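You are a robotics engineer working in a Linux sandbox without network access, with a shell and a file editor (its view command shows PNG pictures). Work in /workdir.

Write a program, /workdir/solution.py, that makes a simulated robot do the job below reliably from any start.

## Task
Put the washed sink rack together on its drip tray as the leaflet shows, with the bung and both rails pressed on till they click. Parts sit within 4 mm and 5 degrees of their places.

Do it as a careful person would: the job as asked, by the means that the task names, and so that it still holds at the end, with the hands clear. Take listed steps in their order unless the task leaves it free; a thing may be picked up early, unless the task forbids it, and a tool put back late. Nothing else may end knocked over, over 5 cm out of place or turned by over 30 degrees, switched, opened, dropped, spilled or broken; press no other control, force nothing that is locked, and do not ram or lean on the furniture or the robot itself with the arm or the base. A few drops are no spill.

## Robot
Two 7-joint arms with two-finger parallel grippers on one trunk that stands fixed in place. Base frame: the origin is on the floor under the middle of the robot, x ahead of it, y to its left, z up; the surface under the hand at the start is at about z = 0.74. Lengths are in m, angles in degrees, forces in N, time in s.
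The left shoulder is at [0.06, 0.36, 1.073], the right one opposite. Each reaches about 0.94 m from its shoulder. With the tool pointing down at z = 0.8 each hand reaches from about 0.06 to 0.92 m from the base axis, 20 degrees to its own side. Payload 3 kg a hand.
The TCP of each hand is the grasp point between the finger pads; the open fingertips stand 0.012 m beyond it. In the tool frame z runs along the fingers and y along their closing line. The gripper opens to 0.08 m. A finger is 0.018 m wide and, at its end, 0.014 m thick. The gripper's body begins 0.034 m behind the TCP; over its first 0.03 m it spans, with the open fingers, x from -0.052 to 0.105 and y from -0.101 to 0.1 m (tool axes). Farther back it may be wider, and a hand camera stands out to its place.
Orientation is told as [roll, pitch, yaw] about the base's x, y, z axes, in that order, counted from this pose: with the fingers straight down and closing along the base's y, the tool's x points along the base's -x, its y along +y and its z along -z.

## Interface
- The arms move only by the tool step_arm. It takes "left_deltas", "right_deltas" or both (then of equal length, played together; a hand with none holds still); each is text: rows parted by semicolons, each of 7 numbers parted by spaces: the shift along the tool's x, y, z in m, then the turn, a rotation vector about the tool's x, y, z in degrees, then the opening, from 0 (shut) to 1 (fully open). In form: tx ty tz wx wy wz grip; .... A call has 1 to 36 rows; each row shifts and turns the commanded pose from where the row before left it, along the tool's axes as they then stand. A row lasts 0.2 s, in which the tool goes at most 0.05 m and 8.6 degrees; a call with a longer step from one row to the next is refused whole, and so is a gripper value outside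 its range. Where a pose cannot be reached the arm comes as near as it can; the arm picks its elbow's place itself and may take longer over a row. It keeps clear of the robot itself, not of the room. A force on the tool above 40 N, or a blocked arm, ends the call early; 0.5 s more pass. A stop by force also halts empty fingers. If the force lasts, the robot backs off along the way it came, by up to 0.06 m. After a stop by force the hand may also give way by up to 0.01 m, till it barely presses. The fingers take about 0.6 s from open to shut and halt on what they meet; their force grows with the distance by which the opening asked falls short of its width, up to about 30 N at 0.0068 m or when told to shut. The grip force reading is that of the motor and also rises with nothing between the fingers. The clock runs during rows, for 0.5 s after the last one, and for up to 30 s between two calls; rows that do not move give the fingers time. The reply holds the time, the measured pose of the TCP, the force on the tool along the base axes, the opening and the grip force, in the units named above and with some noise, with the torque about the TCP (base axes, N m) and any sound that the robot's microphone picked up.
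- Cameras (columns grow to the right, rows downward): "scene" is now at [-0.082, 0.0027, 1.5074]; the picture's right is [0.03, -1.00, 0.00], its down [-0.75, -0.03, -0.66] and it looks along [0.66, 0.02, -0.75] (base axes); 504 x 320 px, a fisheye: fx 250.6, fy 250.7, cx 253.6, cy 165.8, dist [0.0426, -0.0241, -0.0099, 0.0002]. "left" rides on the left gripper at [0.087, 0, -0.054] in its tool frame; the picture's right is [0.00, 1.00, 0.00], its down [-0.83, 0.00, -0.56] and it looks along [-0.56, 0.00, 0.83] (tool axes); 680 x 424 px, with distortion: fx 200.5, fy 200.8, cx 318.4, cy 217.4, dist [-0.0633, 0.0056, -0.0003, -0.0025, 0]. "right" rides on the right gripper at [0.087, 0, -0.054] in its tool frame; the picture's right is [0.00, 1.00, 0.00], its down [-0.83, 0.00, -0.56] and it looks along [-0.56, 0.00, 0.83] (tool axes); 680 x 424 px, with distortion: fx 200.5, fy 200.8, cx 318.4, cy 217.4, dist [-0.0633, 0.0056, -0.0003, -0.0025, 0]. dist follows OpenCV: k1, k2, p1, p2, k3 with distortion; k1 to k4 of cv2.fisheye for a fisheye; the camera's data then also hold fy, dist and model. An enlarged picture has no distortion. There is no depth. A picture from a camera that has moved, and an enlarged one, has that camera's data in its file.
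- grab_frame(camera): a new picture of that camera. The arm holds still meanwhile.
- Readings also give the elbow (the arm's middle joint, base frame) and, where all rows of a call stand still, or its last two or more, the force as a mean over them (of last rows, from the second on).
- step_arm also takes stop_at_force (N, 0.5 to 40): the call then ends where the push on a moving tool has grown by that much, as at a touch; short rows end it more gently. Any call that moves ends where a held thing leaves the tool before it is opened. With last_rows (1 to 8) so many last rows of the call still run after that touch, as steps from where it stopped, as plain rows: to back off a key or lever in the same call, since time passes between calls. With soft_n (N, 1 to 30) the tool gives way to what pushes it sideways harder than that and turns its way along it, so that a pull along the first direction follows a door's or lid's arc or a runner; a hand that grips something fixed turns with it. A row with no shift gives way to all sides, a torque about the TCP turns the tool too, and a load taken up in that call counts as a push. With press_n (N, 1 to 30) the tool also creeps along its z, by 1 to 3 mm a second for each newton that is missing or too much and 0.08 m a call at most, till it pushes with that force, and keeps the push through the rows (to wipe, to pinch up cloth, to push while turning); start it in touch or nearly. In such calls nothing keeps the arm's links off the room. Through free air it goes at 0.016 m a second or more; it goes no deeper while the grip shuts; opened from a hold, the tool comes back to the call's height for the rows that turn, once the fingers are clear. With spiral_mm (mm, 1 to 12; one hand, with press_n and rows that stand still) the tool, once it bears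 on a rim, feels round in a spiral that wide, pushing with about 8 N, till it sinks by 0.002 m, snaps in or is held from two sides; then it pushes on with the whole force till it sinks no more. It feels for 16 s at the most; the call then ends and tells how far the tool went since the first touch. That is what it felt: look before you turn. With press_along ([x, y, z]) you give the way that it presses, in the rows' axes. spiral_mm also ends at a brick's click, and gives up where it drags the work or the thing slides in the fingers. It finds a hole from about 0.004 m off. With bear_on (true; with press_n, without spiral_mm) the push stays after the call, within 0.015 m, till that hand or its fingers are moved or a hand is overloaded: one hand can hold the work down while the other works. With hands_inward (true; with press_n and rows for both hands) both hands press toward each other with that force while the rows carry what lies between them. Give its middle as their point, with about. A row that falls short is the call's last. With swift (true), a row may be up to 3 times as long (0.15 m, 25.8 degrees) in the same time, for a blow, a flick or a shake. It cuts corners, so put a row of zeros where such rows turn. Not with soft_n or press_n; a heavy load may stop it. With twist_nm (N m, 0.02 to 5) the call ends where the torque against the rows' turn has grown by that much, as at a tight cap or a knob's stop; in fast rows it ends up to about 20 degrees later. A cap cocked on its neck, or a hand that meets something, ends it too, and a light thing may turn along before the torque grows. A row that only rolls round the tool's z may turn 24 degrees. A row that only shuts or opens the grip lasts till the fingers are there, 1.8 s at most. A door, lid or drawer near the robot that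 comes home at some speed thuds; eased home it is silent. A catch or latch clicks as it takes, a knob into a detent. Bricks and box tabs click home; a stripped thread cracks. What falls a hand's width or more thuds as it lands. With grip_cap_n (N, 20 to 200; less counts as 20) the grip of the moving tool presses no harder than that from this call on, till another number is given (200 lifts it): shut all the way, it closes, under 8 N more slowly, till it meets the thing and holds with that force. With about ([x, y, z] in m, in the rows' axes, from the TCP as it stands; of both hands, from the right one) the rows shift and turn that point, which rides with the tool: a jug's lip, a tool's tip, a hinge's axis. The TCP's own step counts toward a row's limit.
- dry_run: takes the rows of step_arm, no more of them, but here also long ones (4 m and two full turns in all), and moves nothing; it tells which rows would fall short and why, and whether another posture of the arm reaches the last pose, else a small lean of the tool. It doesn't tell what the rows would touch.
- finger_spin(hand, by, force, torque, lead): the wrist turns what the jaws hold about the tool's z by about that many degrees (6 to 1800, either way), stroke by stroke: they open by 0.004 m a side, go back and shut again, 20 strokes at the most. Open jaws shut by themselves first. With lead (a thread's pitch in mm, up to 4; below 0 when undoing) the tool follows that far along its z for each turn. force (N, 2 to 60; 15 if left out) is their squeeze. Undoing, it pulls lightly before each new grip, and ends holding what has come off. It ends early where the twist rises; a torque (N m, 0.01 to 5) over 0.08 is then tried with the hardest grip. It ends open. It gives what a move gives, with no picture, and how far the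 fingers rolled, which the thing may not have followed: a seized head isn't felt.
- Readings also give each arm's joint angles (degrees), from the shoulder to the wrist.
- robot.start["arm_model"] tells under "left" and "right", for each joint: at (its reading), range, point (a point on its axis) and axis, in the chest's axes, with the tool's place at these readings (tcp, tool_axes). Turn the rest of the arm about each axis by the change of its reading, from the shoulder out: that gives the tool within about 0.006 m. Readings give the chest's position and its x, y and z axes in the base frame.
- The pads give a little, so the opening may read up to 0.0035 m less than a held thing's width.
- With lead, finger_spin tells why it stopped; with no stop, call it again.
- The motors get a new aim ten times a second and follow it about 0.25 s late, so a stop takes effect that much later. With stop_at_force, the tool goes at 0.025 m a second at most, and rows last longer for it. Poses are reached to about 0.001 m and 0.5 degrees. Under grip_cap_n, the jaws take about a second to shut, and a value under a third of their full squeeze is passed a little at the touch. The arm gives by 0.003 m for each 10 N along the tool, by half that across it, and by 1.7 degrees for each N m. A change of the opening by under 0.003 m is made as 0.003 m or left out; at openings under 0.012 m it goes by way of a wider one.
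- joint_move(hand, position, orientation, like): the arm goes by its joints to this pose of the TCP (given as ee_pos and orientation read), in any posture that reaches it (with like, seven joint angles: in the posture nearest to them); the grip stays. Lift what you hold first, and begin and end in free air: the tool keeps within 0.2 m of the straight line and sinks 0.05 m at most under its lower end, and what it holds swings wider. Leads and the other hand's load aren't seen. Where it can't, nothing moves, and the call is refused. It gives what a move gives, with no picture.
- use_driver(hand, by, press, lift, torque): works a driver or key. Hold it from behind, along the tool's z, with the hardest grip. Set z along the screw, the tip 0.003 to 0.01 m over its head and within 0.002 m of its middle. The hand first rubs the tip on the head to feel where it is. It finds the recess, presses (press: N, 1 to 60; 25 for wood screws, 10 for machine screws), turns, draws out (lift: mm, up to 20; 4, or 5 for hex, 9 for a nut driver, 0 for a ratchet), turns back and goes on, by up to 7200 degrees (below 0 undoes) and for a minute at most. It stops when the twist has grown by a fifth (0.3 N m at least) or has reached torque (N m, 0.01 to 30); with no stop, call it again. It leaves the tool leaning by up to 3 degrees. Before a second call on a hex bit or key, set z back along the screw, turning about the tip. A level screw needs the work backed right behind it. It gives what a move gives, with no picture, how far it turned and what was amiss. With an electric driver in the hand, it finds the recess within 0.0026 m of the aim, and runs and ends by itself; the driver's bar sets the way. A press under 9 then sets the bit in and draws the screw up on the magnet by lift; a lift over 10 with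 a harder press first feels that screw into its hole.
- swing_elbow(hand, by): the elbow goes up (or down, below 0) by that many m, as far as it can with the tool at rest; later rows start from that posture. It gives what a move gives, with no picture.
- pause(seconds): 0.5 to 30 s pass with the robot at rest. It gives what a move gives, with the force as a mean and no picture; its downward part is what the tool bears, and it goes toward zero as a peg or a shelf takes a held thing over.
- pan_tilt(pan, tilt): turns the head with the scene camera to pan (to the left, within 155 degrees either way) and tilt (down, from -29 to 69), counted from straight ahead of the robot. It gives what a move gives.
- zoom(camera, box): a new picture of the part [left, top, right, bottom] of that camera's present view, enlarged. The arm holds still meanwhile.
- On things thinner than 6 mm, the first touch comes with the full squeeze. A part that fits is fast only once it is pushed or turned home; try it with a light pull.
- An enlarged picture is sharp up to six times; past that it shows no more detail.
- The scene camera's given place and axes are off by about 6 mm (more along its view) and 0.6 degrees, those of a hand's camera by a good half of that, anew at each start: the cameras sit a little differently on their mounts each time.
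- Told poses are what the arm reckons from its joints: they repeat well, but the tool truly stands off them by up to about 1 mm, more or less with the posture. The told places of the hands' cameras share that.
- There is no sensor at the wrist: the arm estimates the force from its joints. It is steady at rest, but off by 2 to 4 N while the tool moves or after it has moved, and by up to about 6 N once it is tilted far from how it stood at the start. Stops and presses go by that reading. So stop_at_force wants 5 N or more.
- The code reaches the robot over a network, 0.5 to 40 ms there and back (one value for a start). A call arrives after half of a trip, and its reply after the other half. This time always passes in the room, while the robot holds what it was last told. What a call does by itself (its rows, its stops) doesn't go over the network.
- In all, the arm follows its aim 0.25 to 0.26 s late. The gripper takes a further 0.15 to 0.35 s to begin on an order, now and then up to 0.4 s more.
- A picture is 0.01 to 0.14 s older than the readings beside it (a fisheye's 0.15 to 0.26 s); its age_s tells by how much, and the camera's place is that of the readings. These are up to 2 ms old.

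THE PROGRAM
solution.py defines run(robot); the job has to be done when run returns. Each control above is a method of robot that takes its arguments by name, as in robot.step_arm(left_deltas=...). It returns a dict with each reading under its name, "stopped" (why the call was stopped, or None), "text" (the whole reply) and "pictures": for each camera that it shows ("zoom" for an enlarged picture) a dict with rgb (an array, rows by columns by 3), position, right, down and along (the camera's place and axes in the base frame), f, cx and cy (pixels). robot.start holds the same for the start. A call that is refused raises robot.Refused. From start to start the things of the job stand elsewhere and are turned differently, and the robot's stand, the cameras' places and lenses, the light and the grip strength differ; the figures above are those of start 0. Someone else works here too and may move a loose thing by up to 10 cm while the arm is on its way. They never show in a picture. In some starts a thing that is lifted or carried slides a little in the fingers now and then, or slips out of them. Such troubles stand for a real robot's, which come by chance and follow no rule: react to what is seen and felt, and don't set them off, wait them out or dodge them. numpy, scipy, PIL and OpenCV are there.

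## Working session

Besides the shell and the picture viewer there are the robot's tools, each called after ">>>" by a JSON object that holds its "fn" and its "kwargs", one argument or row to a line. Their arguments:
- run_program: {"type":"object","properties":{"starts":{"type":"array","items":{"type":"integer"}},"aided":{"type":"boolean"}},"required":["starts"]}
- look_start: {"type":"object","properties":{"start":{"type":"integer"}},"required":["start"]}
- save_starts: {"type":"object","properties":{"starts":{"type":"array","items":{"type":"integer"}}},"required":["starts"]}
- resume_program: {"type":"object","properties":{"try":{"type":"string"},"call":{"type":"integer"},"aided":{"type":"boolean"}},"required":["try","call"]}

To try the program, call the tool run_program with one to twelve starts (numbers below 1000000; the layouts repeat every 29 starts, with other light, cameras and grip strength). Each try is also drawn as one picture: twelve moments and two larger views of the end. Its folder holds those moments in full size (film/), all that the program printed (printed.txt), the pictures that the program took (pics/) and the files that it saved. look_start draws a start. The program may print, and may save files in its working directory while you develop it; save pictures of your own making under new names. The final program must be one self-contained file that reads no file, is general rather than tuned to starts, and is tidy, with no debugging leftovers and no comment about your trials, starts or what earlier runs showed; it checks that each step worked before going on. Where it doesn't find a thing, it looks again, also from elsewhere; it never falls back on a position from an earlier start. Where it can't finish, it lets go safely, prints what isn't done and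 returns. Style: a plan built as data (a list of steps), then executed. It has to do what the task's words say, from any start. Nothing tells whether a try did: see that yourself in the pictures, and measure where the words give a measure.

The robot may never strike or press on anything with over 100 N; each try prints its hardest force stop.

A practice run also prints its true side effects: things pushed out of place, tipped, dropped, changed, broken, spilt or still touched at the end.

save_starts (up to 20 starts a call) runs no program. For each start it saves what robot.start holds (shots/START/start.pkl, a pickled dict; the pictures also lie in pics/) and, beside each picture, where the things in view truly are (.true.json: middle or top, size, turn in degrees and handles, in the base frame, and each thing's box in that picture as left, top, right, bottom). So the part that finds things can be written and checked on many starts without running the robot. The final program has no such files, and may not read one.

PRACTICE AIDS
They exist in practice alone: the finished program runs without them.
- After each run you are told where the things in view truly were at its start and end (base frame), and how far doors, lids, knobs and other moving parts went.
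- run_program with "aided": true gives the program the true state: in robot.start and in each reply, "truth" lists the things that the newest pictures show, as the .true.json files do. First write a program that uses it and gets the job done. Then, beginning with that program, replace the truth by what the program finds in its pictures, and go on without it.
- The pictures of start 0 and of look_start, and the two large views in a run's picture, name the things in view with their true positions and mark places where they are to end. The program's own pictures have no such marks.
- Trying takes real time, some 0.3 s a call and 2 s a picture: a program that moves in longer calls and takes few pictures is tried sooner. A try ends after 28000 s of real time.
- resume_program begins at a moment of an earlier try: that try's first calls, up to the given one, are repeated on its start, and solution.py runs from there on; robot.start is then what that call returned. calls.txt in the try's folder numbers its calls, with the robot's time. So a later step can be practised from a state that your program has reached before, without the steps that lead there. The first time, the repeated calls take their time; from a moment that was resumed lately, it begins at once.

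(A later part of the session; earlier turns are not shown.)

```bash
cd /workdir && cat src/a_poses.py src/b_shapes.py src/c_seeing.py
```

```text
"""Puts the sink rack together on its drip tray, in the leaflet's order.

Every part has a small solid model. The hand cameras find the parts by colour and
locate them by fitting the models' edges; a part is located once more in the fingers,
together with its seat, just before it goes in. Lengths are in mm, angles in degrees,
and a pose is a 4x4 matrix in the robot's base frame.
"""
import functools
import itertools
import re
from dataclasses import dataclass

import cv2
import numpy as np
from scipy.optimize import least_squares
from scipy.spatial.transform import Rotation

# ---------------------------------------------------------------------------- poses

X, Y, Z = np.eye(3)
NONE = np.zeros(3)
inv = np.linalg.inv
norm = np.linalg.norm


def twist(six):
    """The pose with this shift and rotation vector."""
    pose = np.eye(4)
    pose[:3, :3] = cv2.Rodrigues(np.radians(np.asarray(six[3:], float)))[0]
    pose[:3, 3] = six[:3]
    return pose


def untwist(pose):
    return np.r_[pose[:3, 3], Rotation.from_matrix(pose[:3, :3]).as_rotvec(degrees=True)]


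def shift(x=0.0, y=0.0, z=0.0):
    return twist([x, y, z, 0, 0, 0])


def spin(axis, degrees, about=NONE):
    return shift(*about) @ twist([0, 0, 0, *(axis * degrees)]) @ shift(*np.negative(about))


def moved(pose, points):
    points = np.asarray(points, float)
    return cv2.transform(points.reshape(1, -1, 3), pose[:3]).reshape(points.shape) if points.size else points


def moved_by_each(poses, points):
    return points @ poses[:, :3, :3].transpose(0, 2, 1) + poses[:, None, :3, 3]


def dot(vectors, others):
    return np.einsum("...i,...i->...", vectors, others)


def unit(vectors):
    return vectors / np.maximum(np.sqrt(dot(vectors, vectors)), 1e-9)[..., None]


def heading(pose):
    return np.degrees(np.arctan2(pose[1, 0], pose[0, 0]))


def upright_at(pose):
    return shift(*pose[:3, 3]) @ spin(Z, heading(pose))


def spread_out(points, count):
    """Indices of `count` points that lie far from each other."""
    chosen, gap = [], norm(points - points.mean(0), axis=1)
    for _ in range(min(count, len(points))):
        chosen.append(gap.argmax())
        to_new = norm(points - points[chosen[-1]], axis=1)
        gap = to_new if len(chosen) == 1 else np.minimum(gap, to_new)
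    return np.array(chosen)


def box_corners(box, grow=0):
    """A box is a row of its low corner and its high corner."""
    return np.array(list(itertools.product(*zip(box[:3] - grow, box[3:] + grow))))


def box_gaps(points, boxes):
    """Signed distance from each point to each box."""
    over = np.maximum(boxes[:, :3] - points[:, None], points[:, None] - boxes[:, 3:])
    return norm(np.maximum(over, 0), axis=2) + np.minimum(over.max(2), 0)


def box_pair_gaps(boxes, others, pose):
    """How far each of the other boxes, placed at `pose`, stands off the faces of each box."""
    middles = moved(pose, (others[:, :3] + others[:, 3:]) / 2)
    halves = (others[:, 3:] - others[:, :3]) / 2 @ np.abs(pose[:3, :3]).T
    return (np.maximum(boxes[:, None, :3] - middles, middles - boxes[:, None, 3:]) - halves).max(2)


def behind_boxes(points, eye, boxes, pose, grow):
    """Which points the boxes, grown a little and placed at `pose`, hide from `eye`."""
    local = moved(inv(pose), points)
    ray = moved(inv(pose), eye) - local
    ray[np.abs(ray) < 1e-6] = 1e-6
    low = (boxes[:, :3] - grow - local[:, None]) / ray[:, None]
    high = (boxes[:, 3:] + grow - local[:, None]) / ray[:, None]
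    enter, leave = np.minimum(low, high).max(2), np.maximum(low, high).min(2)
    return ((enter < leave) & (leave > 0) & (enter < 1)).any(1)


DOWN = spin(Y, 180)
HALF_TURN = spin(Z, 180)

# --------------------------------------------------------------------------- shapes
# A shape's origin is the middle of its foot (a rod's: of its axis), x runs along it.

TABLE = 740.0
TRAY_FLOOR, POCKET_TOP = 4.0, 15.6
LEFT_POCKET, RIGHT_POCKET = (0, 150), (0, -80)
HOLDER_POCKET, DRAIN = (45, -137), (-60, -137)
END_HEIGHT, NOTCH_PITCH, NOTCH_DEPTH, NOTCH_BACK = 50.0, 26.0, 11.0, 6.5
RAIL_HEIGHT, ROD_HALF, ROD_RADIUS, ROD_CHAMFER = 14.0, 121.0, 5.0, 1.0
REST_PITCH, BLOCK_PITCH = 32.0, 40.0


class Shape:
    """Edges that a camera can see, probes that show its colour, boxes that take up room, marks that fix its pose."""

    def __init__(self, colour, spacing=3.0, bright_top=False):
        self.colour, self.spacing, self.bright_top = colour, spacing, bright_top
        self.rows, self.boxes, self.probes, self.marks = [], [], [], []

    def line(self, start, end, face, other_face, radius=0.0):
        """An edge between two faces, given by their normals."""
        start, way = np.array(start, float), np.subtract(end, start)
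        count = max(2, int(norm(way) / self.spacing))
        for share in (np.arange(count) + 1) / (count + 1):
            self.rows.append(np.r_[start + share * way, unit(way), face, other_face, radius])

    def tube(self, start, end, radius):
        """The two outlines of a cylinder."""
        for side in (1, -1):
            self.line(start, end, NONE, NONE, side * radius)

    def ring(self, centre, radius, cap, outward, axis=Z, count=24):
        """A round edge; `cap` and `outward` give the signs of its two faces' normals."""
        for angle in np.arange(count) * 2 * np.pi / count:
            spoke = np.cos(angle) * Y + np.sin(angle) * np.cross(axis, Y)
            self.rows.append(np.r_[centre + radius * spoke, np.cross(axis, spoke),
                                   cap * axis, outward * spoke, 0])

    def frame(self, centre, half_x, half_y, cap, outward, corner=0.0):
        """A level rectangle of edges."""
        for side in (1, -1):
            for along, across, length, width in ((X, Y, half_x, half_y), (Y, X, half_y, half_x)):
                middle, arm = centre + side * width * across, (length - corner) * along
                self.line(middle - arm, middle + arm, cap * Z, outward * side * across)

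    def posts(self, half_x, half_y, top):
        for i, j in itertools.product((1, -1), repeat=2):
            self.line((i * half_x, j * half_y, 0), (i * half_x, j * half_y, top), i * X, j * Y)

    def box(self, xs, ys, zs):
        self.boxes.append([min(xs), min(ys), min(zs), max(xs), max(ys), max(zs)])

    def block(self, half_x, half_y, top):
        self.frame(top * Z, half_x, half_y, 1, 1)
        self.frame(NONE, half_x, half_y, -1, 1)
        self.posts(half_x, half_y, top)
        self.box((-half_x, half_x), (-half_y, half_y), (0, top))

    def pocket(self, centre, half_x, half_y, wall, top, corner=1.0):
        """Four walls round an opening."""
        x, y = centre
        self.frame(np.r_[x, y, top], half_x, half_y, 1, -1, corner)
        self.frame(np.r_[x, y, top], half_x + wall, half_y + wall, 1, 1, corner)
        for side in (1, -1):
            self.box((x + side * half_x, x + side * (half_x + wall)), (y - half_y, y + half_y), (0, top))
            self.box((x - half_x, x + half_x), (y + side * half_y, y + side * (half_y + wall)), (0, top))

    def finish(self):
        rows, self.boxes = np.array(self.rows), np.array(self.boxes, float)
        self.points, self.tangents, self.radii = rows[:, :3], rows[:, 3:6], rows[:, 12]
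        self.faces = rows[:, 6:12].reshape(-1, 2, 3)
        clouds = []
        for box in self.boxes:
            axes = [np.linspace(a, b, 2 + int((b - a) / (5 if b - a < 260 else 10)))
                    for a, b in zip(box[:3], box[3:])]
            clouds.append(np.stack(np.meshgrid(*axes), -1).reshape(-1, 3))
        cloud = np.concatenate(clouds)
        self.cloud = cloud[box_gaps(cloud, self.boxes).min(1) > -0.01]
        self.low, self.high = self.cloud.min(0), self.cloud.max(0)
        self.middle = (self.low + self.high) / 2
        self.corners = box_corners(np.r_[self.low, self.high])
        inner = self.cloud - np.clip((self.cloud - self.middle) * 0.3, -3, 3)
        self.probes = np.array(self.probes) if self.probes else inner[spread_out(inner, 28)]
        self.marks = np.array(self.marks) if self.marks else self.probes[:4]
        self.radius = norm(self.high - self.middle)
        pairs = [(i, i + bit) for i in range(8) for bit in (1, 2, 4) if not i & bit]
        self.box_edges = np.concatenate([box_corners(box)[pairs] for box in self.boxes])
        return self


def tray_shape():
    shape = Shape("white", 5, bright_top=True)
    shape.pocket((0, 0), 108, 171, 4, 17.7, corner=14)
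    shape.box((-108, 108), (-171, 171), (0, TRAY_FLOOR))
    shape.spacing = 4
    shape.pocket(LEFT_POCKET, 98.65, 12.6, 3.8, POCKET_TOP)
    shape.pocket(RIGHT_POCKET, 98.65, 12.6, 3.8, POCKET_TOP)
    shape.pocket(HOLDER_POCKET, 35.6, 25.6, 2.85, POCKET_TOP)
    shape.ring(np.r_[DRAIN, POCKET_TOP], 14, 1, 1)
    shape.ring(np.r_[DRAIN, POCKET_TOP], 9.4, 1, -1)
    shape.box(np.add(DRAIN[0], (-10, 10)), np.add(DRAIN[1], (-10, 10)), (0, POCKET_TOP))
    return shape


def end_shape():
    """Its notches are open toward +y."""
    shape, top, floor = Shape("blue"), END_HEIGHT - 0.3, END_HEIGHT - NOTCH_DEPTH
    length, side, back = 97.9, 11.9, -NOTCH_BACK
    shape.frame(NONE, length, side, -1, 1)
    shape.posts(length, side, top)
    shape.line((-length, -side, top), (length, -side, top), Z, -Y)
    shape.box((-length, length), (-side, side), (0, floor))
    shape.box((-length, length), (-side, back), (floor, top))
    cuts = [-length, *(i * NOTCH_PITCH + half for i in range(-3, 4) for half in (-5.5, 5.5)), length]
    for a, b in zip(cuts[::2], cuts[1::2]):
        shape.line((a, side, top), (b, side, top), Z, Y)
        shape.box((a, b), (-side, side), (floor, top))
    for a, b in zip(cuts[1::2], cuts[2::2]):
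        shape.line((a, back, top), (b, back, top), Z, Y)
        shape.line((a, side, floor), (b, side, floor), Z, Y)
        for x, face in ((a, X), (b, -X)):
            shape.line((x, back, top), (x, side, top), Z, face)
            shape.line((x, side, floor), (x, side, top), Y, face)
    for way in (1, -1):
        shape.line((way * length, -side, top), (way * length, side, top), Z, way * X)
        shape.tube((way * 91, 0, top), (way * 91, 0, top + 8), 3.35)
        shape.ring(np.r_[way * 91, 0, top], 3.35, 0, 1, count=12)
        shape.box((way * 88.6, way * 93.4), (-2.4, 2.4), (top, top + 10))
    return shape


def rail_shape():
    shape = Shape("blue")
    shape.block(100, 12.03, RAIL_HEIGHT)
    for x, radius in ((91, 3.7), (-91, 3.7), (39, 3.33), (-39, 3.33)):
        shape.ring(np.r_[x, 0, RAIL_HEIGHT], radius, 1, 0, count=20)
    return shape


def holder_shape():
    shape = Shape("blue")
    shape.pocket((0, 0), 32, 22, 3, 89.2, corner=5)
    shape.frame(NONE, 35, 25, -1, 1, corner=5)
    shape.box((-32, 32), (-22, 22), (0, 3))
    for i, j in itertools.product((1, -1), repeat=2):
        shape.tube((i * 30, j * 20, 2), (i * 30, j * 20, 86), 5)
    return shape


def divider_shape():
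    shape = Shape("white")
    shape.block(31, 1.6, 104.5)
    shape.block(1.6, 21.1, 85)
    # Its foot is mostly in shadow.
    shape.probes = [(x, 0, z) for z in (102, 55, 88, 72) for x in (-28, 28, -17, 17)] + [(0, 0, 94), (0, 0, 102)]
    shape.probes += [(0, y, 84) for y in (-19, -10, 10, 19)]
    return shape


def bung_shape():
    shape = Shape("red", 1.5)
    shape.ring(25 * Z, 11, 1, 0, count=32)
    shape.ring(22.8 * Z, 13, 1, 1, count=32)
    shape.ring(8.7 * Z, 13, -1, 1, count=32)
    shape.ring(0.5 * Z, 8.7, -1, 1)
    shape.tube(8.7 * Z, 22.8 * Z, 13)
    shape.tube(1 * Z, 8 * Z, 8.85)
    for half_x, half_y in ((12, 5), (9.2, 9.2), (5, 12)):
        shape.box((-half_x, half_x), (-half_y, half_y), (8.7, 24.5))
    shape.box((-6, 6), (-6, 6), (0, 8.7))
    shape.marks = [NONE, 25 * Z]
    return shape


def hoop_shape():
    shape = Shape("steel", 2)
    shape.tube((-29, 0, 65), (29, 0, 65), 2.97)
    shape.box((-35, 35), (-2.1, 2.1), (62.9, 67.1))
    for way in (1, -1):
        shape.tube((way * 39, 0, 1), (way * 39, 0, 55), 2.97)
        shape.ring(np.r_[way * 39, 0, 0.3], 2.9, -1, 1)
        shape.box((way * 36.9, way * 41.1), (-2.1, 2.1), (0, 61))
    return shape


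def rod_shape():
    shape = Shape("steel")
    shape.tube(-ROD_HALF * X, ROD_HALF * X, ROD_RADIUS)
    for way in (1, -1):
        shape.ring(way * (ROD_HALF - ROD_CHAMFER) * X, ROD_RADIUS, way, 1, axis=X, count=32)
    for half_y, half_z in ((4.6, 1.9), (1.9, 4.6)):
        shape.box((-ROD_HALF, ROD_HALF), (-half_y, half_y), (-half_z, half_z))
    shape.marks = [-ROD_HALF * X, ROD_HALF * X]
    return shape


def block_shape():
    """The wooden block that the hoops stand in."""
    shape = Shape("wood")
    shape.block(55, 35, 15.5)
    return shape


def rest_shape():
    """The notched wooden rest that the rods lie on."""
    shape = Shape("wood", 4)
    cuts = [-124, *(i * REST_PITCH + half for i in range(-3, 4) for half in (-5.4, 5.4)), 124]
    for y in (80, -80):
        shape.frame(y * Y, 124, 10, 0, 1)
        shape.box((-124, 124), (y - 10, y + 10), (0, 14))
        for a, b in zip(cuts[::2], cuts[1::2]):
            shape.frame(np.r_[(a + b) / 2, y, 18.7], (b - a) / 2, 10, 1, 1)
            shape.box((a, b), (y - 10, y + 10), (14, 18.7))
            shape.probes += [((a + b) / 2, y + aside, 18.7) for aside in (-5, 5)]
    shape.box((-10, 10), (-70, 70), (0, 5.5))
    return shape


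def leaflet_shape():
    shape = Shape("white", 6)
    shape.line((0, -210, 0), (0, 210, 0), -X, NONE)
    for y in (210, -210):
        shape.line((0, y, 0), (0, y, 200), -X, NONE)
    shape.box((0, 2), (-210, 210), (0, 290))
    shape.probes = [(0, y, z) for y in range(-200, 201, 25) for z in (5, 30)]
    return shape


SHAPES = {make.__name__.removesuffix("_shape"): make().finish() for make in (
    tray_shape, end_shape, rail_shape, holder_shape, divider_shape, bung_shape,
    hoop_shape, rod_shape, block_shape, rest_shape, leaflet_shape)}

FINGERTIPS = 12.0
HAND_BODY = np.array([
    [-20, -100, -48, 20, 100, -35], [-30, -102, -112, 30, 102, -48], [-62, -62, -280, 62, 62, -112],
    [-55, -18, -88, -28, 18, -46], [72, -14, -88, 110, 14, -50], [25, -6, -105, 75, 6, -66]], float)


def finger_boxes(opening):
    """The room that the fingers take up, in the tool's frame."""
    boxes = []
    for half_x, inner, outer, low, high in ((9, 0, 14.3, -9, 11), (11, 4, 20, -17, -9), (12.5, 8, 25.5, -35, -17)):
        boxes.append([-half_x, opening / 2 + inner, low, half_x, opening / 2 + outer, high])
        boxes.append([-half_x, -opening / 2 - outer, low, half_x, -opening / 2 - inner, high])
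    return np.array(boxes)


@dataclass(eq=False)
class Thing:
    kind: str
    pose: np.ndarray

    @property
    def shape(self):
        return SHAPES[self.kind]

    @property
    def middle(self):
        return moved(self.pose, self.shape.middle)

    @property
    def corners(self):
        return moved(self.pose, self.shape.corners)

    @property
    def cloud(self):
        return moved(self.pose, self.shape.cloud)

    @property
    def tipped(self):
< truncated lines 383-584 >
...um("ij,jk->ik", moves.astype(np.float32), to_cells) + 60.5, 0, 120).astype(np.int32)
        scores = table.take(cells + rows).mean(1) - 0.004 * ((moves / spread) ** 2).sum(1)
        best = moves[np.argsort(-scores)[:60]]
        noise = random.normal(size=(1440, 6)) * np.minimum(0.5 * blur / travel, 0.5 * spread)
        moves = np.r_[best, np.repeat(best, 24, axis=0) + noise]
    return best[0]


def fit(group, pictures, spread, others=(), about=None):
    """The move that lays the edges of a group of things on those in the pictures.

    `spread` tells how far off the group may be: three shifts and three turns in the frame `about`.
    """
    about = upright_at(group[0].pose) if about is None else about
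    spread = np.maximum(spread, 1e-3)
    radius = max(norm(thing.corners - about[:3, 3], axis=1).max() for thing in group)
    wide = np.clip(2.5 * np.hypot(spread[:3].max(), np.radians(spread[3:].max()) * radius), 2, 16)
    move, rest = np.zeros(6), [other for other in others if other not in group]
    for stage, reach in enumerate((wide, 2.0, 1.2)):
        trial = [Thing(thing.kind, about @ twist(move) @ inv(about) @ thing.pose) for thing in group]
        parts = []
        for picture, thing in itertools.product(pictures, trial):
            points, along, across = model_edges(thing, picture, trial + rest)
            if len(points):
                way = across @ about[:3, :3]
                slopes = np.c_[way, np.radians(np.cross(moved(inv(about), points) - move[:3], way))]
                parts.append((slopes, *edge_offers(picture, points, along, across, reach, thing.shape.bright_top)))
        if sum(len(part[0]) for part in parts) < 12:
            return Fit(np.eye(4))
        slopes, offsets, weights, pixel = map(np.concatenate, zip(*parts))
        if stage == 0:
            move = best_shift(slopes, offsets, weights, spread, reach)
            continue
        step = np.zeros(6)
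        for blur in (0.6, 0.5, 0.4, 0.3) if stage == 1 else (0.35, 0.3, 0.25, 0.25):
            blur = np.hypot(blur, 0.45 * pixel)
            near = weights * np.exp(-0.5 * ((offsets - (slopes @ step)[:, None]) / blur[:, None]) ** 2)
            total = near.sum(1) + 1e-9
            trusted = slopes.T * total / (total + 0.25) / (1.0 + (2 * pixel) ** 2)
            pull = trusted @ ((near * offsets).sum(1) / total)
            step = np.linalg.solve(trusted @ slopes + np.diag(spread ** -2.0), pull - move / spread ** 2)
        move = move + step
    return Fit(about @ twist(move) @ inv(about), np.minimum(total, 1).mean(), len(total))


def best_fit(group, pictures, tries, others, about=None, margin=0.04):
    """Fits from several starts, each a move and a spread; a later one has to be better by `margin`."""
    best, rest = None, [other for other in others if other not in group]
    for lead, spread in tries:
        found = fit([Thing(thing.kind, lead @ thing.pose) for thing in group], pictures, spread, rest, about)
        if not best or (found.support > best.support + margin and found.count > 0.7 * best.count):
            best = Fit(found.move @ lead, found.support, found.count)
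    return best


def near_and_far(*spread):
    return [(np.eye(4), times * np.array(spread)) for times in (1, 3)]


def rod_slide(rod, picture):
    """The move along its axis that lays the rod's nearer end on the first edge across it, or None."""
    eye = moved(inv(rod.pose), picture.camera[:3, 3])
    way, ticks = np.sign(eye[0]), np.arange(-25, 25, 0.2)
    angles = np.arctan2(eye[2], eye[1]) + np.radians(np.linspace(-45, 45, 9))
    arc = np.c_[np.full(9, way * (ROD_HALF - ROD_CHAMFER)), ROD_RADIUS * np.cos(angles), ROD_RADIUS * np.sin(angles)]
    colours = picture.sample(picture.pixels(moved(rod.pose, arc + way * ticks[:, None, None] * X)))
    slope = np.median(norm(colours[4:] - colours[:-4], axis=2), axis=1)
    peaks = np.flatnonzero((slope[:-1] > max(slope.max() / 4, 11)) & (slope[:-1] >= slope[1:]))
    return shift(*way * ticks[peaks[0] + 2] * rod.pose[:3, 0]) if len(peaks) else None


def locate(part, picture, tries, others, about=None, margin=0.04):
    """Fits one part in a close picture."""
    found = best_fit([part], [picture], tries, others, about, margin)
    if part.kind != "rod":
        return found
    slide = rod_slide(Thing("rod", found.move @ part.pose), picture)
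    note("  slide", None if slide is None else slide[:3, 3])  #dev
    return Fit(found.move) if slide is None else Fit(slide @ found.move, found.support, found.count)


def colour_share(thing, pictures, others=()):
    """How much of the thing's place shows its colour, where nothing else is in the way."""
    shares = []
    for picture in pictures:
        points = moved(thing.pose, thing.shape.probes)
        seen = picture.inside(picture.pixels(points)) & ~picture.behind_hand(points)
        for other in others:
            if other is not thing:
                seen &= ~behind_boxes(points, picture.camera[:3, 3], other.shape.boxes, other.pose, 0)
        shares.extend(picture.lookup(picture.tint(thing.shape.colour), picture.pixels(points[seen]), 0))
    return np.mean(shares) if len(shares) else 0.0


def poses_by_colour(shape, pictures, area, stance, turns, known):
    """The poses in `area` (x range, y range) where the pictures show the shape's colour, with their scores."""
    size, (low, high) = 2 * shape.radius, np.transpose(area)
    corner, cells = low - size, tuple(int(count) for count in (high - low + 2 * size) / CELL + 2)
    axes = [np.arange(*limits, 4.0 if size < 400 else 6.0) for limits in area]
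    places = np.stack(np.meshgrid(*axes, [0.0]), -1).reshape(-1, 3)
    core = moved(stance, shape.probes[norm(shape.probes - np.mean(shape.probes, 0), axis=1).argmin()])
    views = [(picture, picture.unexplained(shape.colour, known)) for picture in pictures]
    hits = np.array([picture.lookup(cv2.dilate(tint, np.ones((5, 5))), picture.pixels(places + core[2] * Z), 0.45)
                     for picture, tint in views])
    places, hits = places[hits.max(0) > 0.6], hits.mean(0)[hits.max(0) > 0.6]

    @functools.cache
    def tint_plan(height):
        votes = np.array([picture.plan(tint - 0.45, np.r_[corner, height], cells, 0) for picture, tint in views])
        return 0.45 + votes.sum(0) / (np.count_nonzero(votes, axis=0) + 1).astype(np.float32)

    def tint_at(spots):
        first, steps = (np.round(values[:, :2] / CELL).astype(int) @ (1, cells[0])
                        for values in (places - (*corner, 0), np.array(spots)))
        return np.mean([tint_plan(2 * round(spot[2] / 2)).take(first + step) for spot, step in zip(spots, steps)], 0)

    # A small thing has other colours round it.
    circle = [spin(Z, turn)[:3, 0] * 0.7 * size + TABLE * Z for turn in range(0, 360, 45)]
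    around = tint_at(circle) / 2 * (size < 300)
    order = np.argsort(around - hits)[:2500]
    places, around = places[order], around[order]
    poses = np.array([spin(Z, turn) @ shift(-core[0], -core[1]) @ stance for turn in turns])
    colour = np.array([tint_at(moved(pose, shape.probes)) for pose in poses]) - around
    turn_of, place_of = np.unravel_index(np.argsort(-colour.ravel())[:2000], colour.shape)
    poses = poses[turn_of]
    poses[:, :3, 3] += places[place_of]
    return poses, colour[turn_of, place_of]


def edge_scores(shape, poses, pictures):
    """For each pose, how near the shape's edges come to those in the pictures."""
    # A short shape can be turned further and still lie along an edge.
    some, skew = spread_out(shape.points, 90), 6 if shape.radius > 100 else 22
    rotate = poses[:, :3, :3].transpose(0, 2, 1)
    points, along = moved_by_each(poses, shape.points[some]), shape.tangents[some] @ rotate
    faces, gain = [shape.faces[some, i] @ rotate for i in (0, 1)], np.zeros(len(poses))
    for picture in pictures:
        shown = picture.inside(picture.pixels(points[:, :12])).any(1)
        if shown.any():
            sight = picture.camera[:3, 3] - points[shown]
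            facing = np.maximum(*(dot(face[shown], sight) for face in faces)) >= 0
            outline = points[shown] - unit(np.cross(along[shown], sight)) * shape.radii[some, None]
            pixels = picture.pixels(outline)
            blur = int(np.clip(2.2 * picture.focus / np.median(norm(sight[:, :12], axis=2)), 2, 8))
            nearness = picture.nearness(pixels, picture.pixels(outline + along[shown]) - pixels, blur, skew)
            gain[shown] += (facing * (nearness - UNDECIDED)).sum(1) / facing.sum(1).clip(1)
    return gain / len(pictures)


def distinct(shape, poses, count, apart):
    """The first few poses that differ from each other."""
    marks, left, chosen = moved_by_each(poses, shape.marks), np.ones(len(poses), bool), []
    while left.any() and len(chosen) < count:
        chosen.append(left.argmax())
        left &= norm(marks - marks[chosen[-1]], axis=2).max(1) > apart
    return poses[chosen]


def likely_poses(kind, pictures, area, stance, turns, count, known=()):
    """A few distinct poses that fit the kind's colour and edges best."""
    shape = SHAPES[kind]
    poses, colour = poses_by_colour(shape, pictures, area, stance, turns, known)
    if not len(poses):
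        return []
    return list(distinct(shape, poses[np.argsort(-colour - edge_scores(shape, poses, pictures))], count, 12))


def ground_under(things, spot):
    """A function that gives the height of the table and the things on it, for points round `spot`."""
    corner, heights = spot[:2] - 500, np.full((1000, 1000), TABLE, np.float32)
    boxes = [moved(thing.pose, box_corners(box))
             for thing in things if thing.kind != "leaflet" for box in thing.shape.boxes]
    for corners in sorted(boxes, key=lambda corners: corners[:, 2].max()):
        outline = np.round(corners[:, :2] - corner).astype(np.int32)
        cv2.fillConvexPoly(heights, cv2.convexHull(outline), corners[:, 2].max())
    return lambda points: cv2.remap(heights, (points[..., :2] - corner).astype(np.float32), None,
                                    cv2.INTER_NEAREST, borderMode=cv2.BORDER_REPLICATE)


def settle(shape, turns, places, ground, tip):
    """The shape's poses at rest with its middle over `places`: it tips downhill, at first by `tip` at a time."""
    some, poses = spread_out(shape.points, 80), np.tile(np.eye(4), (len(turns), 1, 1))
    for angle in [*np.geomspace(tip, 0.3, int(4 * np.log(4 * tip))), 0]:
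        points, along = (rows[some] @ turns.transpose(0, 2, 1) for rows in (shape.points - shape.middle, shape.tangents))
        points -= unit(Z - along * along[..., 2:]) * np.abs(shape.radii[some, None])
        heights = ground(points + places[:, None]) - points[..., 2]
        contacts = points[np.arange(len(points)), heights.argmax(1)]
        turns = Rotation.from_rotvec(angle * unit(np.cross(contacts, Z)), degrees=True).as_matrix() @ turns
    poses[:, :3, :3], poses[:, :3, 3] = turns, np.c_[places[:, :2], heights.max(1)] - turns @ shape.middle
    return poses


def fallen_poses(guess, pictures, scatters, known):
    """The likeliest of the guess and many resting poses round it, and their scores; good ones are varied on and on."""
    shape, spot = guess.shape, guess.middle
    random, ground, count = np.random.default_rng(), ground_under(known, spot), 2500
    tints = [picture.unexplained(shape.colour, known) for picture in pictures]
    for picture in pictures:
        picture.account_for(known)

    def scores(poses):
        probes = moved_by_each(poses, shape.probes)
        colours = [picture.lookup(tint, picture.pixels(probes), 0.45) for picture, tint in zip(pictures, tints)]
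        return np.mean(colours, axis=(0, 2)) / 2 + edge_scores(shape, poses, pictures)

    def ranked(batches):
        return np.concatenate(batches)[np.argsort(-np.concatenate([scores(batch) for batch in batches]))]

    batches = [settle(shape, Rotation.random(count, random).as_matrix(),
                      random.normal(spot, scatter, (count, 3)), ground, 20) for scatter in scatters]
    poses = ranked([guess.pose[None], *batches])
    for noise in (4, 2.5, 1.5, 0.7):
        best = distinct(shape, poses, 50, 2 * noise)
        poses = best[random.integers(len(best), size=count)]
        slides = random.normal(0, noise * shape.radius / 50, (count, 1)) * poses[:, :3, 0]
        places = random.normal(poses[:, :3] @ np.r_[shape.middle, 1] + slides, noise)
        turns = Rotation.from_rotvec(random.normal(0, noise / shape.radius, (count, 3))).as_matrix()
        poses = ranked([best, settle(shape, turns @ poses[:, :3, :3], places, ground, 3)])
    best = distinct(shape, poses, 6, 5)
    return best, scores(best)


def table_colour(pictures):
    grid = np.stack(np.meshgrid(np.arange(520, 900, 6), np.arange(-550, 700, 6), [TABLE]), -1).reshape(-1, 3)
    samples = []
    for picture in pictures:
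        pixels = picture.pixels(grid)
        column, row = pixels[picture.inside(pixels)].astype(int).T
        samples.extend(picture.rgb[row, column])
    samples = np.array(samples)
    warmth = np.log((samples[:, 0] + 6) / (samples[:, 2] + 6))
    return np.median(samples[warmth > np.quantile(warmth, 0.6)], axis=0)


def calibrate(arm, tray, pictures):
    """Corrects the camera's mount and focus and the tray's pose; gives how far the worst view was off before."""
    sightings, worst = [], 0.0
    for picture in pictures:
        found = fit([tray], [picture], np.array([3, 3, 3, 0.5, 0.5, 0.7]))
        if found.count > 150 and found.support > 0.35:
            pose = found.move @ tray.pose
            points, along, across = model_edges(Thing("tray", pose), picture, ())
            worst = max(worst, norm(moved(inv(found.move), points) - points, axis=1).mean())
            offsets, weights, pixel = edge_offers(picture, points, along, across, 1.2, rising=True)
            weights *= np.exp(-0.5 * (offsets / 0.5) ** 2)
            offset = offsets[np.arange(len(points)), weights.argmax(1)]
            sightings.append((picture.tool, moved(inv(pose), points), across @ pose[:3, :3],
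                              moved(inv(picture.camera), points + offset[:, None] * across),
                              weights.max(1) / np.hypot(0.5, pixel)))
    if len(sightings) < 2:
        return np.inf

    def tray_pose(values):
        return tray.pose @ twist([*values[7:9], 0, 0, 0, values[9]])

    def misses(values):
        result = [values[:7] / (3, 3, 3, 0.5, 0.5, 0.5, 0.005)]
        for tool, points, across, seen, weight in sightings:
            camera = inv(tray_pose(values)) @ tool @ arm.mount @ twist(values[:6])
            rays = moved(camera, seen * (1, 1, 1 + values[6]))
            result.append(dot(rays - points, across) * weight)
        return np.concatenate(result)

    values = least_squares(misses, np.zeros(10), loss="soft_l1", x_scale="jac").x
    arm.mount, arm.zoom = arm.mount @ twist(values[:6]), arm.zoom * (1 + values[6])
    tray.pose = tray_pose(values)
    return worst
```

```bash
cd /workdir && sed -n 268,280p src/b_shapes.py; sed -n 1,200p src/c_seeing.py
```

```text
        return moved(self.pose, self.shape.cloud)

    @property
    def tipped(self):
        return bool(self.pose[2, 2] < 0.85)

    @property
    def extent(self):
        """What a picture of the thing should show; a rod may have slid along its axis."""
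        return moved(self.pose, self.shape.corners * (1.2 if self.kind == "rod" else 1, 1, 1))

# --------------------------------------------------------------------------- seeing

CELL = 2.0

# The nearness to an edge that speaks neither for a pose nor against it.
UNDECIDED = 0.3


class Picture:
    """An undistorted picture of a hand's camera."""

    def __init__(self, shot, arm):
        self.rgb = cv2.GaussianBlur(shot["rgb"].astype(np.float32), (0, 0), 0.9)
        self.told_focus, self.centre = shot["f"], np.array([shot["cx"], shot["cy"]])
        self.size = np.array(self.rgb.shape[1::-1])
        self.arm, self.hand = arm, np.r_[HAND_BODY[:1], finger_boxes(arm.opening)]
        self.tool = camera_pose(shot) @ inv(arm.told_mount)
        self.tool[:3, 3] = arm.pose[:3, 3]
        self.maps, self.known_edges = {}, None

    @property
    def camera(self):
        return self.tool @ self.arm.mount

    @property
    def focus(self):
        return self.told_focus * self.arm.zoom

    def pixels(self, points):
        local = moved(inv(self.camera), points)
        scale = self.focus / np.maximum(local[..., 2], 1.0)
        return np.stack([self.centre[i] + local[..., i] * scale for i in (0, 1)], -1)

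    def inside(self, pixels, margin=0):
        x, y = pixels[..., 0], pixels[..., 1]
        return (x >= margin) & (y >= margin) & (x <= self.size[0] - 1 - margin) & (y <= self.size[1] - 1 - margin)

    def lookup(self, image, pixels, outside, *channel):
        column, row = (np.clip(pixels[..., i] + 0.5, 0, self.size[i] - 1).astype(int) for i in (0, 1))
        return np.where(self.inside(pixels), image[(row, column, *channel)], outside)

    def plan(self, image, corner, cells, outside):
        """The image as it lies on a level grid of CELL-sized cells that begins at `corner`."""
        grid = np.c_[CELL * X, CELL * Y, corner - self.camera[:3, 3]]
        lens = np.array([[self.focus, 0, self.centre[0]], [0, self.focus, self.centre[1]], [0, 0, 1]])
        return cv2.warpPerspective(image, lens @ self.camera[:3, :3].T @ grid, cells,
                                   flags=cv2.INTER_NEAREST | cv2.WARP_INVERSE_MAP, borderValue=outside)

    def sample(self, pixels):
        return cv2.remap(self.rgb, pixels.astype(np.float32), None, cv2.INTER_CUBIC, borderMode=cv2.BORDER_REPLICATE)

    def behind_hand(self, points):
        return behind_boxes(points, self.camera[:3, 3], self.hand, self.tool, 2.5)

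    def mask(self, boxes, pose):
        """The pixels that these boxes cover."""
        mask = np.zeros(self.rgb.shape[:2], np.uint8)
        for box in boxes:
            outline = np.clip(self.pixels(moved(pose, box_corners(box, 2))), -3e4, 3e4).astype(np.int32)
            cv2.fillConvexPoly(mask, cv2.convexHull(outline), 1)
        return mask > 0

    def tint(self, colour):
        """How well each pixel fits a colour, judged against the table's; undecided on the hand."""
        if colour not in self.maps:
            logs = np.log((self.rgb + 6) / (self.arm.table_colour + 6))
            red, blue, light = logs[..., 0] - logs[..., 1], logs[..., 2] - logs[..., 1], logs[..., 1]
            cold = blue - red
            margins = {"blue": [(cold - 0.5) / 0.06],
                       "red": [(red - 0.35) / 0.06],
                       "wood": [(-cold - 0.1) / 0.04, (0.3 - red) / 0.05, (light + 0.1) / 0.1],
                       "white": [(cold - 0.15) / 0.04, (0.55 - cold) / 0.05, (light - 0.15) / 0.1],
                       "steel": [(cold - 0.15) / 0.05, (0.55 - cold) / 0.05]}[colour]
            fits = 0.5 + 0.5 * np.tanh(np.min(margins, axis=0))
            self.maps[colour] = np.where(self.mask(self.hand, self.tool), 0.45, fits).astype(np.float32)
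        return self.maps[colour]

    def unexplained(self, colour, known):
        """The tint, undecided where a known thing accounts for it or may hide it."""
        tint = self.tint(colour).copy()
        for thing in known:
            covered = self.mask(thing.shape.boxes, thing.pose)
            tint[covered] = 0.45 if thing.shape.colour == colour else np.maximum(tint[covered], 0.45)
        return tint

    def edge_map(self, blur):
        """Nearness to an edge, for eight directions of it."""
        if blur not in self.maps:
            slope_x, slope_y = (cv2.Sobel(self.rgb, -1, *order) / 8 for order in ((1, 0), (0, 1)))
            whole, layers = np.sqrt((slope_x ** 2 + slope_y ** 2).sum(2)), []
            disc = cv2.getStructuringElement(cv2.MORPH_ELLIPSE, (2 * blur - 1,) * 2)
            for angle in np.arange(8) * np.pi / 8:
                slope = norm(slope_y * np.cos(angle) - slope_x * np.sin(angle), axis=2)
                strength = (slope / (whole + 1e-3)) ** 6 * slope ** 2 / (slope ** 2 + (4 * np.median(whole)) ** 2)
                layers.append(cv2.GaussianBlur(cv2.dilate(strength, disc), (0, 0), blur / 2))
            self.maps[blur] = np.dstack(layers).astype(np.float16)
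        return self.maps[blur]

    def account_for(self, things):
        """Notes for each pixel the directions of these things' edges there; the leaflet's print runs every way."""
        self.known_edges = np.zeros((*self.rgb.shape[:2], 2), np.float32)
        width = int(7 * self.focus / (self.camera[2, 3] - TABLE)) + 3
        lines = np.concatenate([self.pixels(moved(thing.pose, thing.shape.box_edges)) for thing in things])
        for start, end in sorted(np.clip(lines, -3e4, 3e4), key=lambda line: norm(line[1] - line[0])):
            cv2.line(self.known_edges, start.astype(int), end.astype(int), unit(end - start).tolist(), width)
        for thing in things:
            if thing.kind == "leaflet":
                self.known_edges[self.mask(thing.shape.boxes, thing.pose)] = 1e3

    def nearness(self, pixels, ways, blur, skew):
        """How near the pixels are to an edge that runs their way, unless a known thing has one there within `skew`."""
        direction = np.round(np.arctan2(ways[..., 1], ways[..., 0]) * 8 / np.pi).astype(int) % 8
        nearness = self.lookup(self.edge_map(blur), pixels, UNDECIDED, direction)
        if self.known_edges is not None:
            known = np.stack([self.lookup(self.known_edges, pixels, 0, i) for i in (0, 1)], -1)
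            nearness[(np.abs(dot(known, unit(ways))) > np.cos(np.radians(skew))) & (nearness > UNDECIDED)] = UNDECIDED
        return nearness


def model_edges(thing, picture, others):
    """The thing's edge points that the picture should show, and the ways along and across each."""
    shape, eye, turn = thing.shape, picture.camera[:3, 3], thing.pose[:3, :3]
    points, along = moved(thing.pose, shape.points), shape.tangents @ turn.T
    across = np.cross(along, points - eye)
    apart = np.maximum(norm(across, axis=1), 2 * np.abs(shape.radii) + 1e-6)
    across = unit(across)
    points = points + across * (shape.radii / np.sqrt(1 - (shape.radii / apart) ** 2))[:, None]
    if shape.bright_top:
        across *= -np.sign(dot(shape.faces[:, 1] @ turn.T, across))[:, None]
    sight = unit(eye - points)
    facing = dot(shape.faces @ turn.T, sight[:, None]).max(1) > 0.1
    seen = (facing | (shape.radii != 0)) & picture.inside(picture.pixels(points), 5)
    seen &= np.abs(dot(along, sight)) < 0.96
    seen[seen] = ~picture.behind_hand(points[seen])
    for other in [thing] + [other for other in others if other is not thing]:
        if seen.any():
            grow = -0.3 if other is thing else 0.7
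            bounds = np.r_[other.shape.low, other.shape.high][None]
            near = seen.copy()
            near[seen] = behind_boxes(points[seen], eye, bounds, other.pose, 1)
            seen[near] = ~behind_boxes(points[near], eye, other.shape.boxes, other.pose, grow)
    return points[seen], along[seen], across[seen]


def edge_offers(picture, points, along, across, reach, rising):
    """For each point the strongest edges within `reach` across it: offsets, weights, mm per pixel.

    With `rising`, only edges count at which the picture gets brighter along `across`.
    """
    pixels = picture.pixels(points)
    tangent = unit(picture.pixels(points + 0.1 * along) - pixels)
    normal = tangent[:, ::-1] * (1, -1)
    scale = dot(picture.pixels(points + 0.1 * across) - pixels, normal) / 0.1
    normal, scale = normal * np.sign(scale)[:, None], np.abs(scale)
    span = np.minimum(reach * scale + 2, 90)
    steps = int(np.clip(2 * span.max(), 8, 70))
    ticks = np.arange(-steps, steps + 1) * (span / steps)[:, None]
    lines = pixels[:, None] + ticks[..., None] * normal[:, None]
    profile = np.mean([picture.sample(lines + aside * tangent[:, None]) for aside in range(-2, 3)], axis=0)
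    tick = (span / steps)[:, None]
    change = profile[:, 2:] - profile[:, :-2]
    slope = np.sqrt(dot(change, change)) / (2 * tick)
    before, peak, after = slope[:, :-2], slope[:, 1:-1], slope[:, 2:]
    where = ticks[:, 2:-2] + tick * (before - after) / (2 * np.minimum(before - 2 * peak + after, -1e-6))
    floor = np.clip(3 * np.quantile(slope, 0.25), 1.2, 3.0)
    weight = np.where((peak > before) & (peak >= after), peak ** 2 / (peak ** 2 + (1.3 * floor) ** 2), 0)
    weight *= (peak > floor) * (0.7 + 0.3 * peak / peak.max(1, keepdims=True).clip(1e-6))
    if rising:
        weight *= dot(change[:, 1:-1], np.ones(3)) > 0
    best = np.argsort(-weight, axis=1)[:, :8]
    return np.take_along_axis(where, best, 1) / scale[:, None], np.take_along_axis(weight, best, 1), 1 / scale


@dataclass
class Fit:
    """A move, and the share and the number of the model's edge points that the pictures bear out."""
    move: np.ndarray
    support: float = 0.0
    count: int = 0


def best_shift(slopes, offsets, weights, spread, reach):
    """Searches all over `spread` for the move that puts the most points on edges."""
    random = np.random.default_rng(0)
    some = random.permutation(len(slopes))[:400]
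    slopes, offsets, weights = (values[some].astype(np.float32) for values in (slopes, offsets, weights))
    misses = -0.5 * (np.linspace(-reach, reach, 121, dtype=np.float32) - offsets[..., None]) ** 2
    rows, to_cells = 121 * np.arange(len(some), dtype=np.int32), slopes.T.copy() * np.float32(60 / reach)
    travel = np.sqrt((slopes ** 2).mean(0)) + 1e-9
    moves = random.uniform(-2.2, 2.2, (4000, 6)) * spread
    moves[0] = 0
    for blur in np.geomspace(max(reach / 7, 0.5), 0.3, 5):
        table = (weights[..., None] * np.exp(misses / np.float32(blur ** 2))).max(1)
        table[:, [0, -1]] = 0
        cells = np.clip(np.einsum("ij,jk->ik", moves.astype(np.float32), to_cells) + 60.5, 0, 120).astype(np.int32)
        scores = table.take(cells + rows).mean(1) - 0.004 * ((moves / spread) ** 2).sum(1)
        best = moves[np.argsort(-scores)[:60]]
        noise = random.normal(size=(1440, 6)) * np.minimum(0.5 * blur / travel, 0.5 * spread)
        moves = np.r_[best, np.repeat(best, 24, axis=0) + noise]
```

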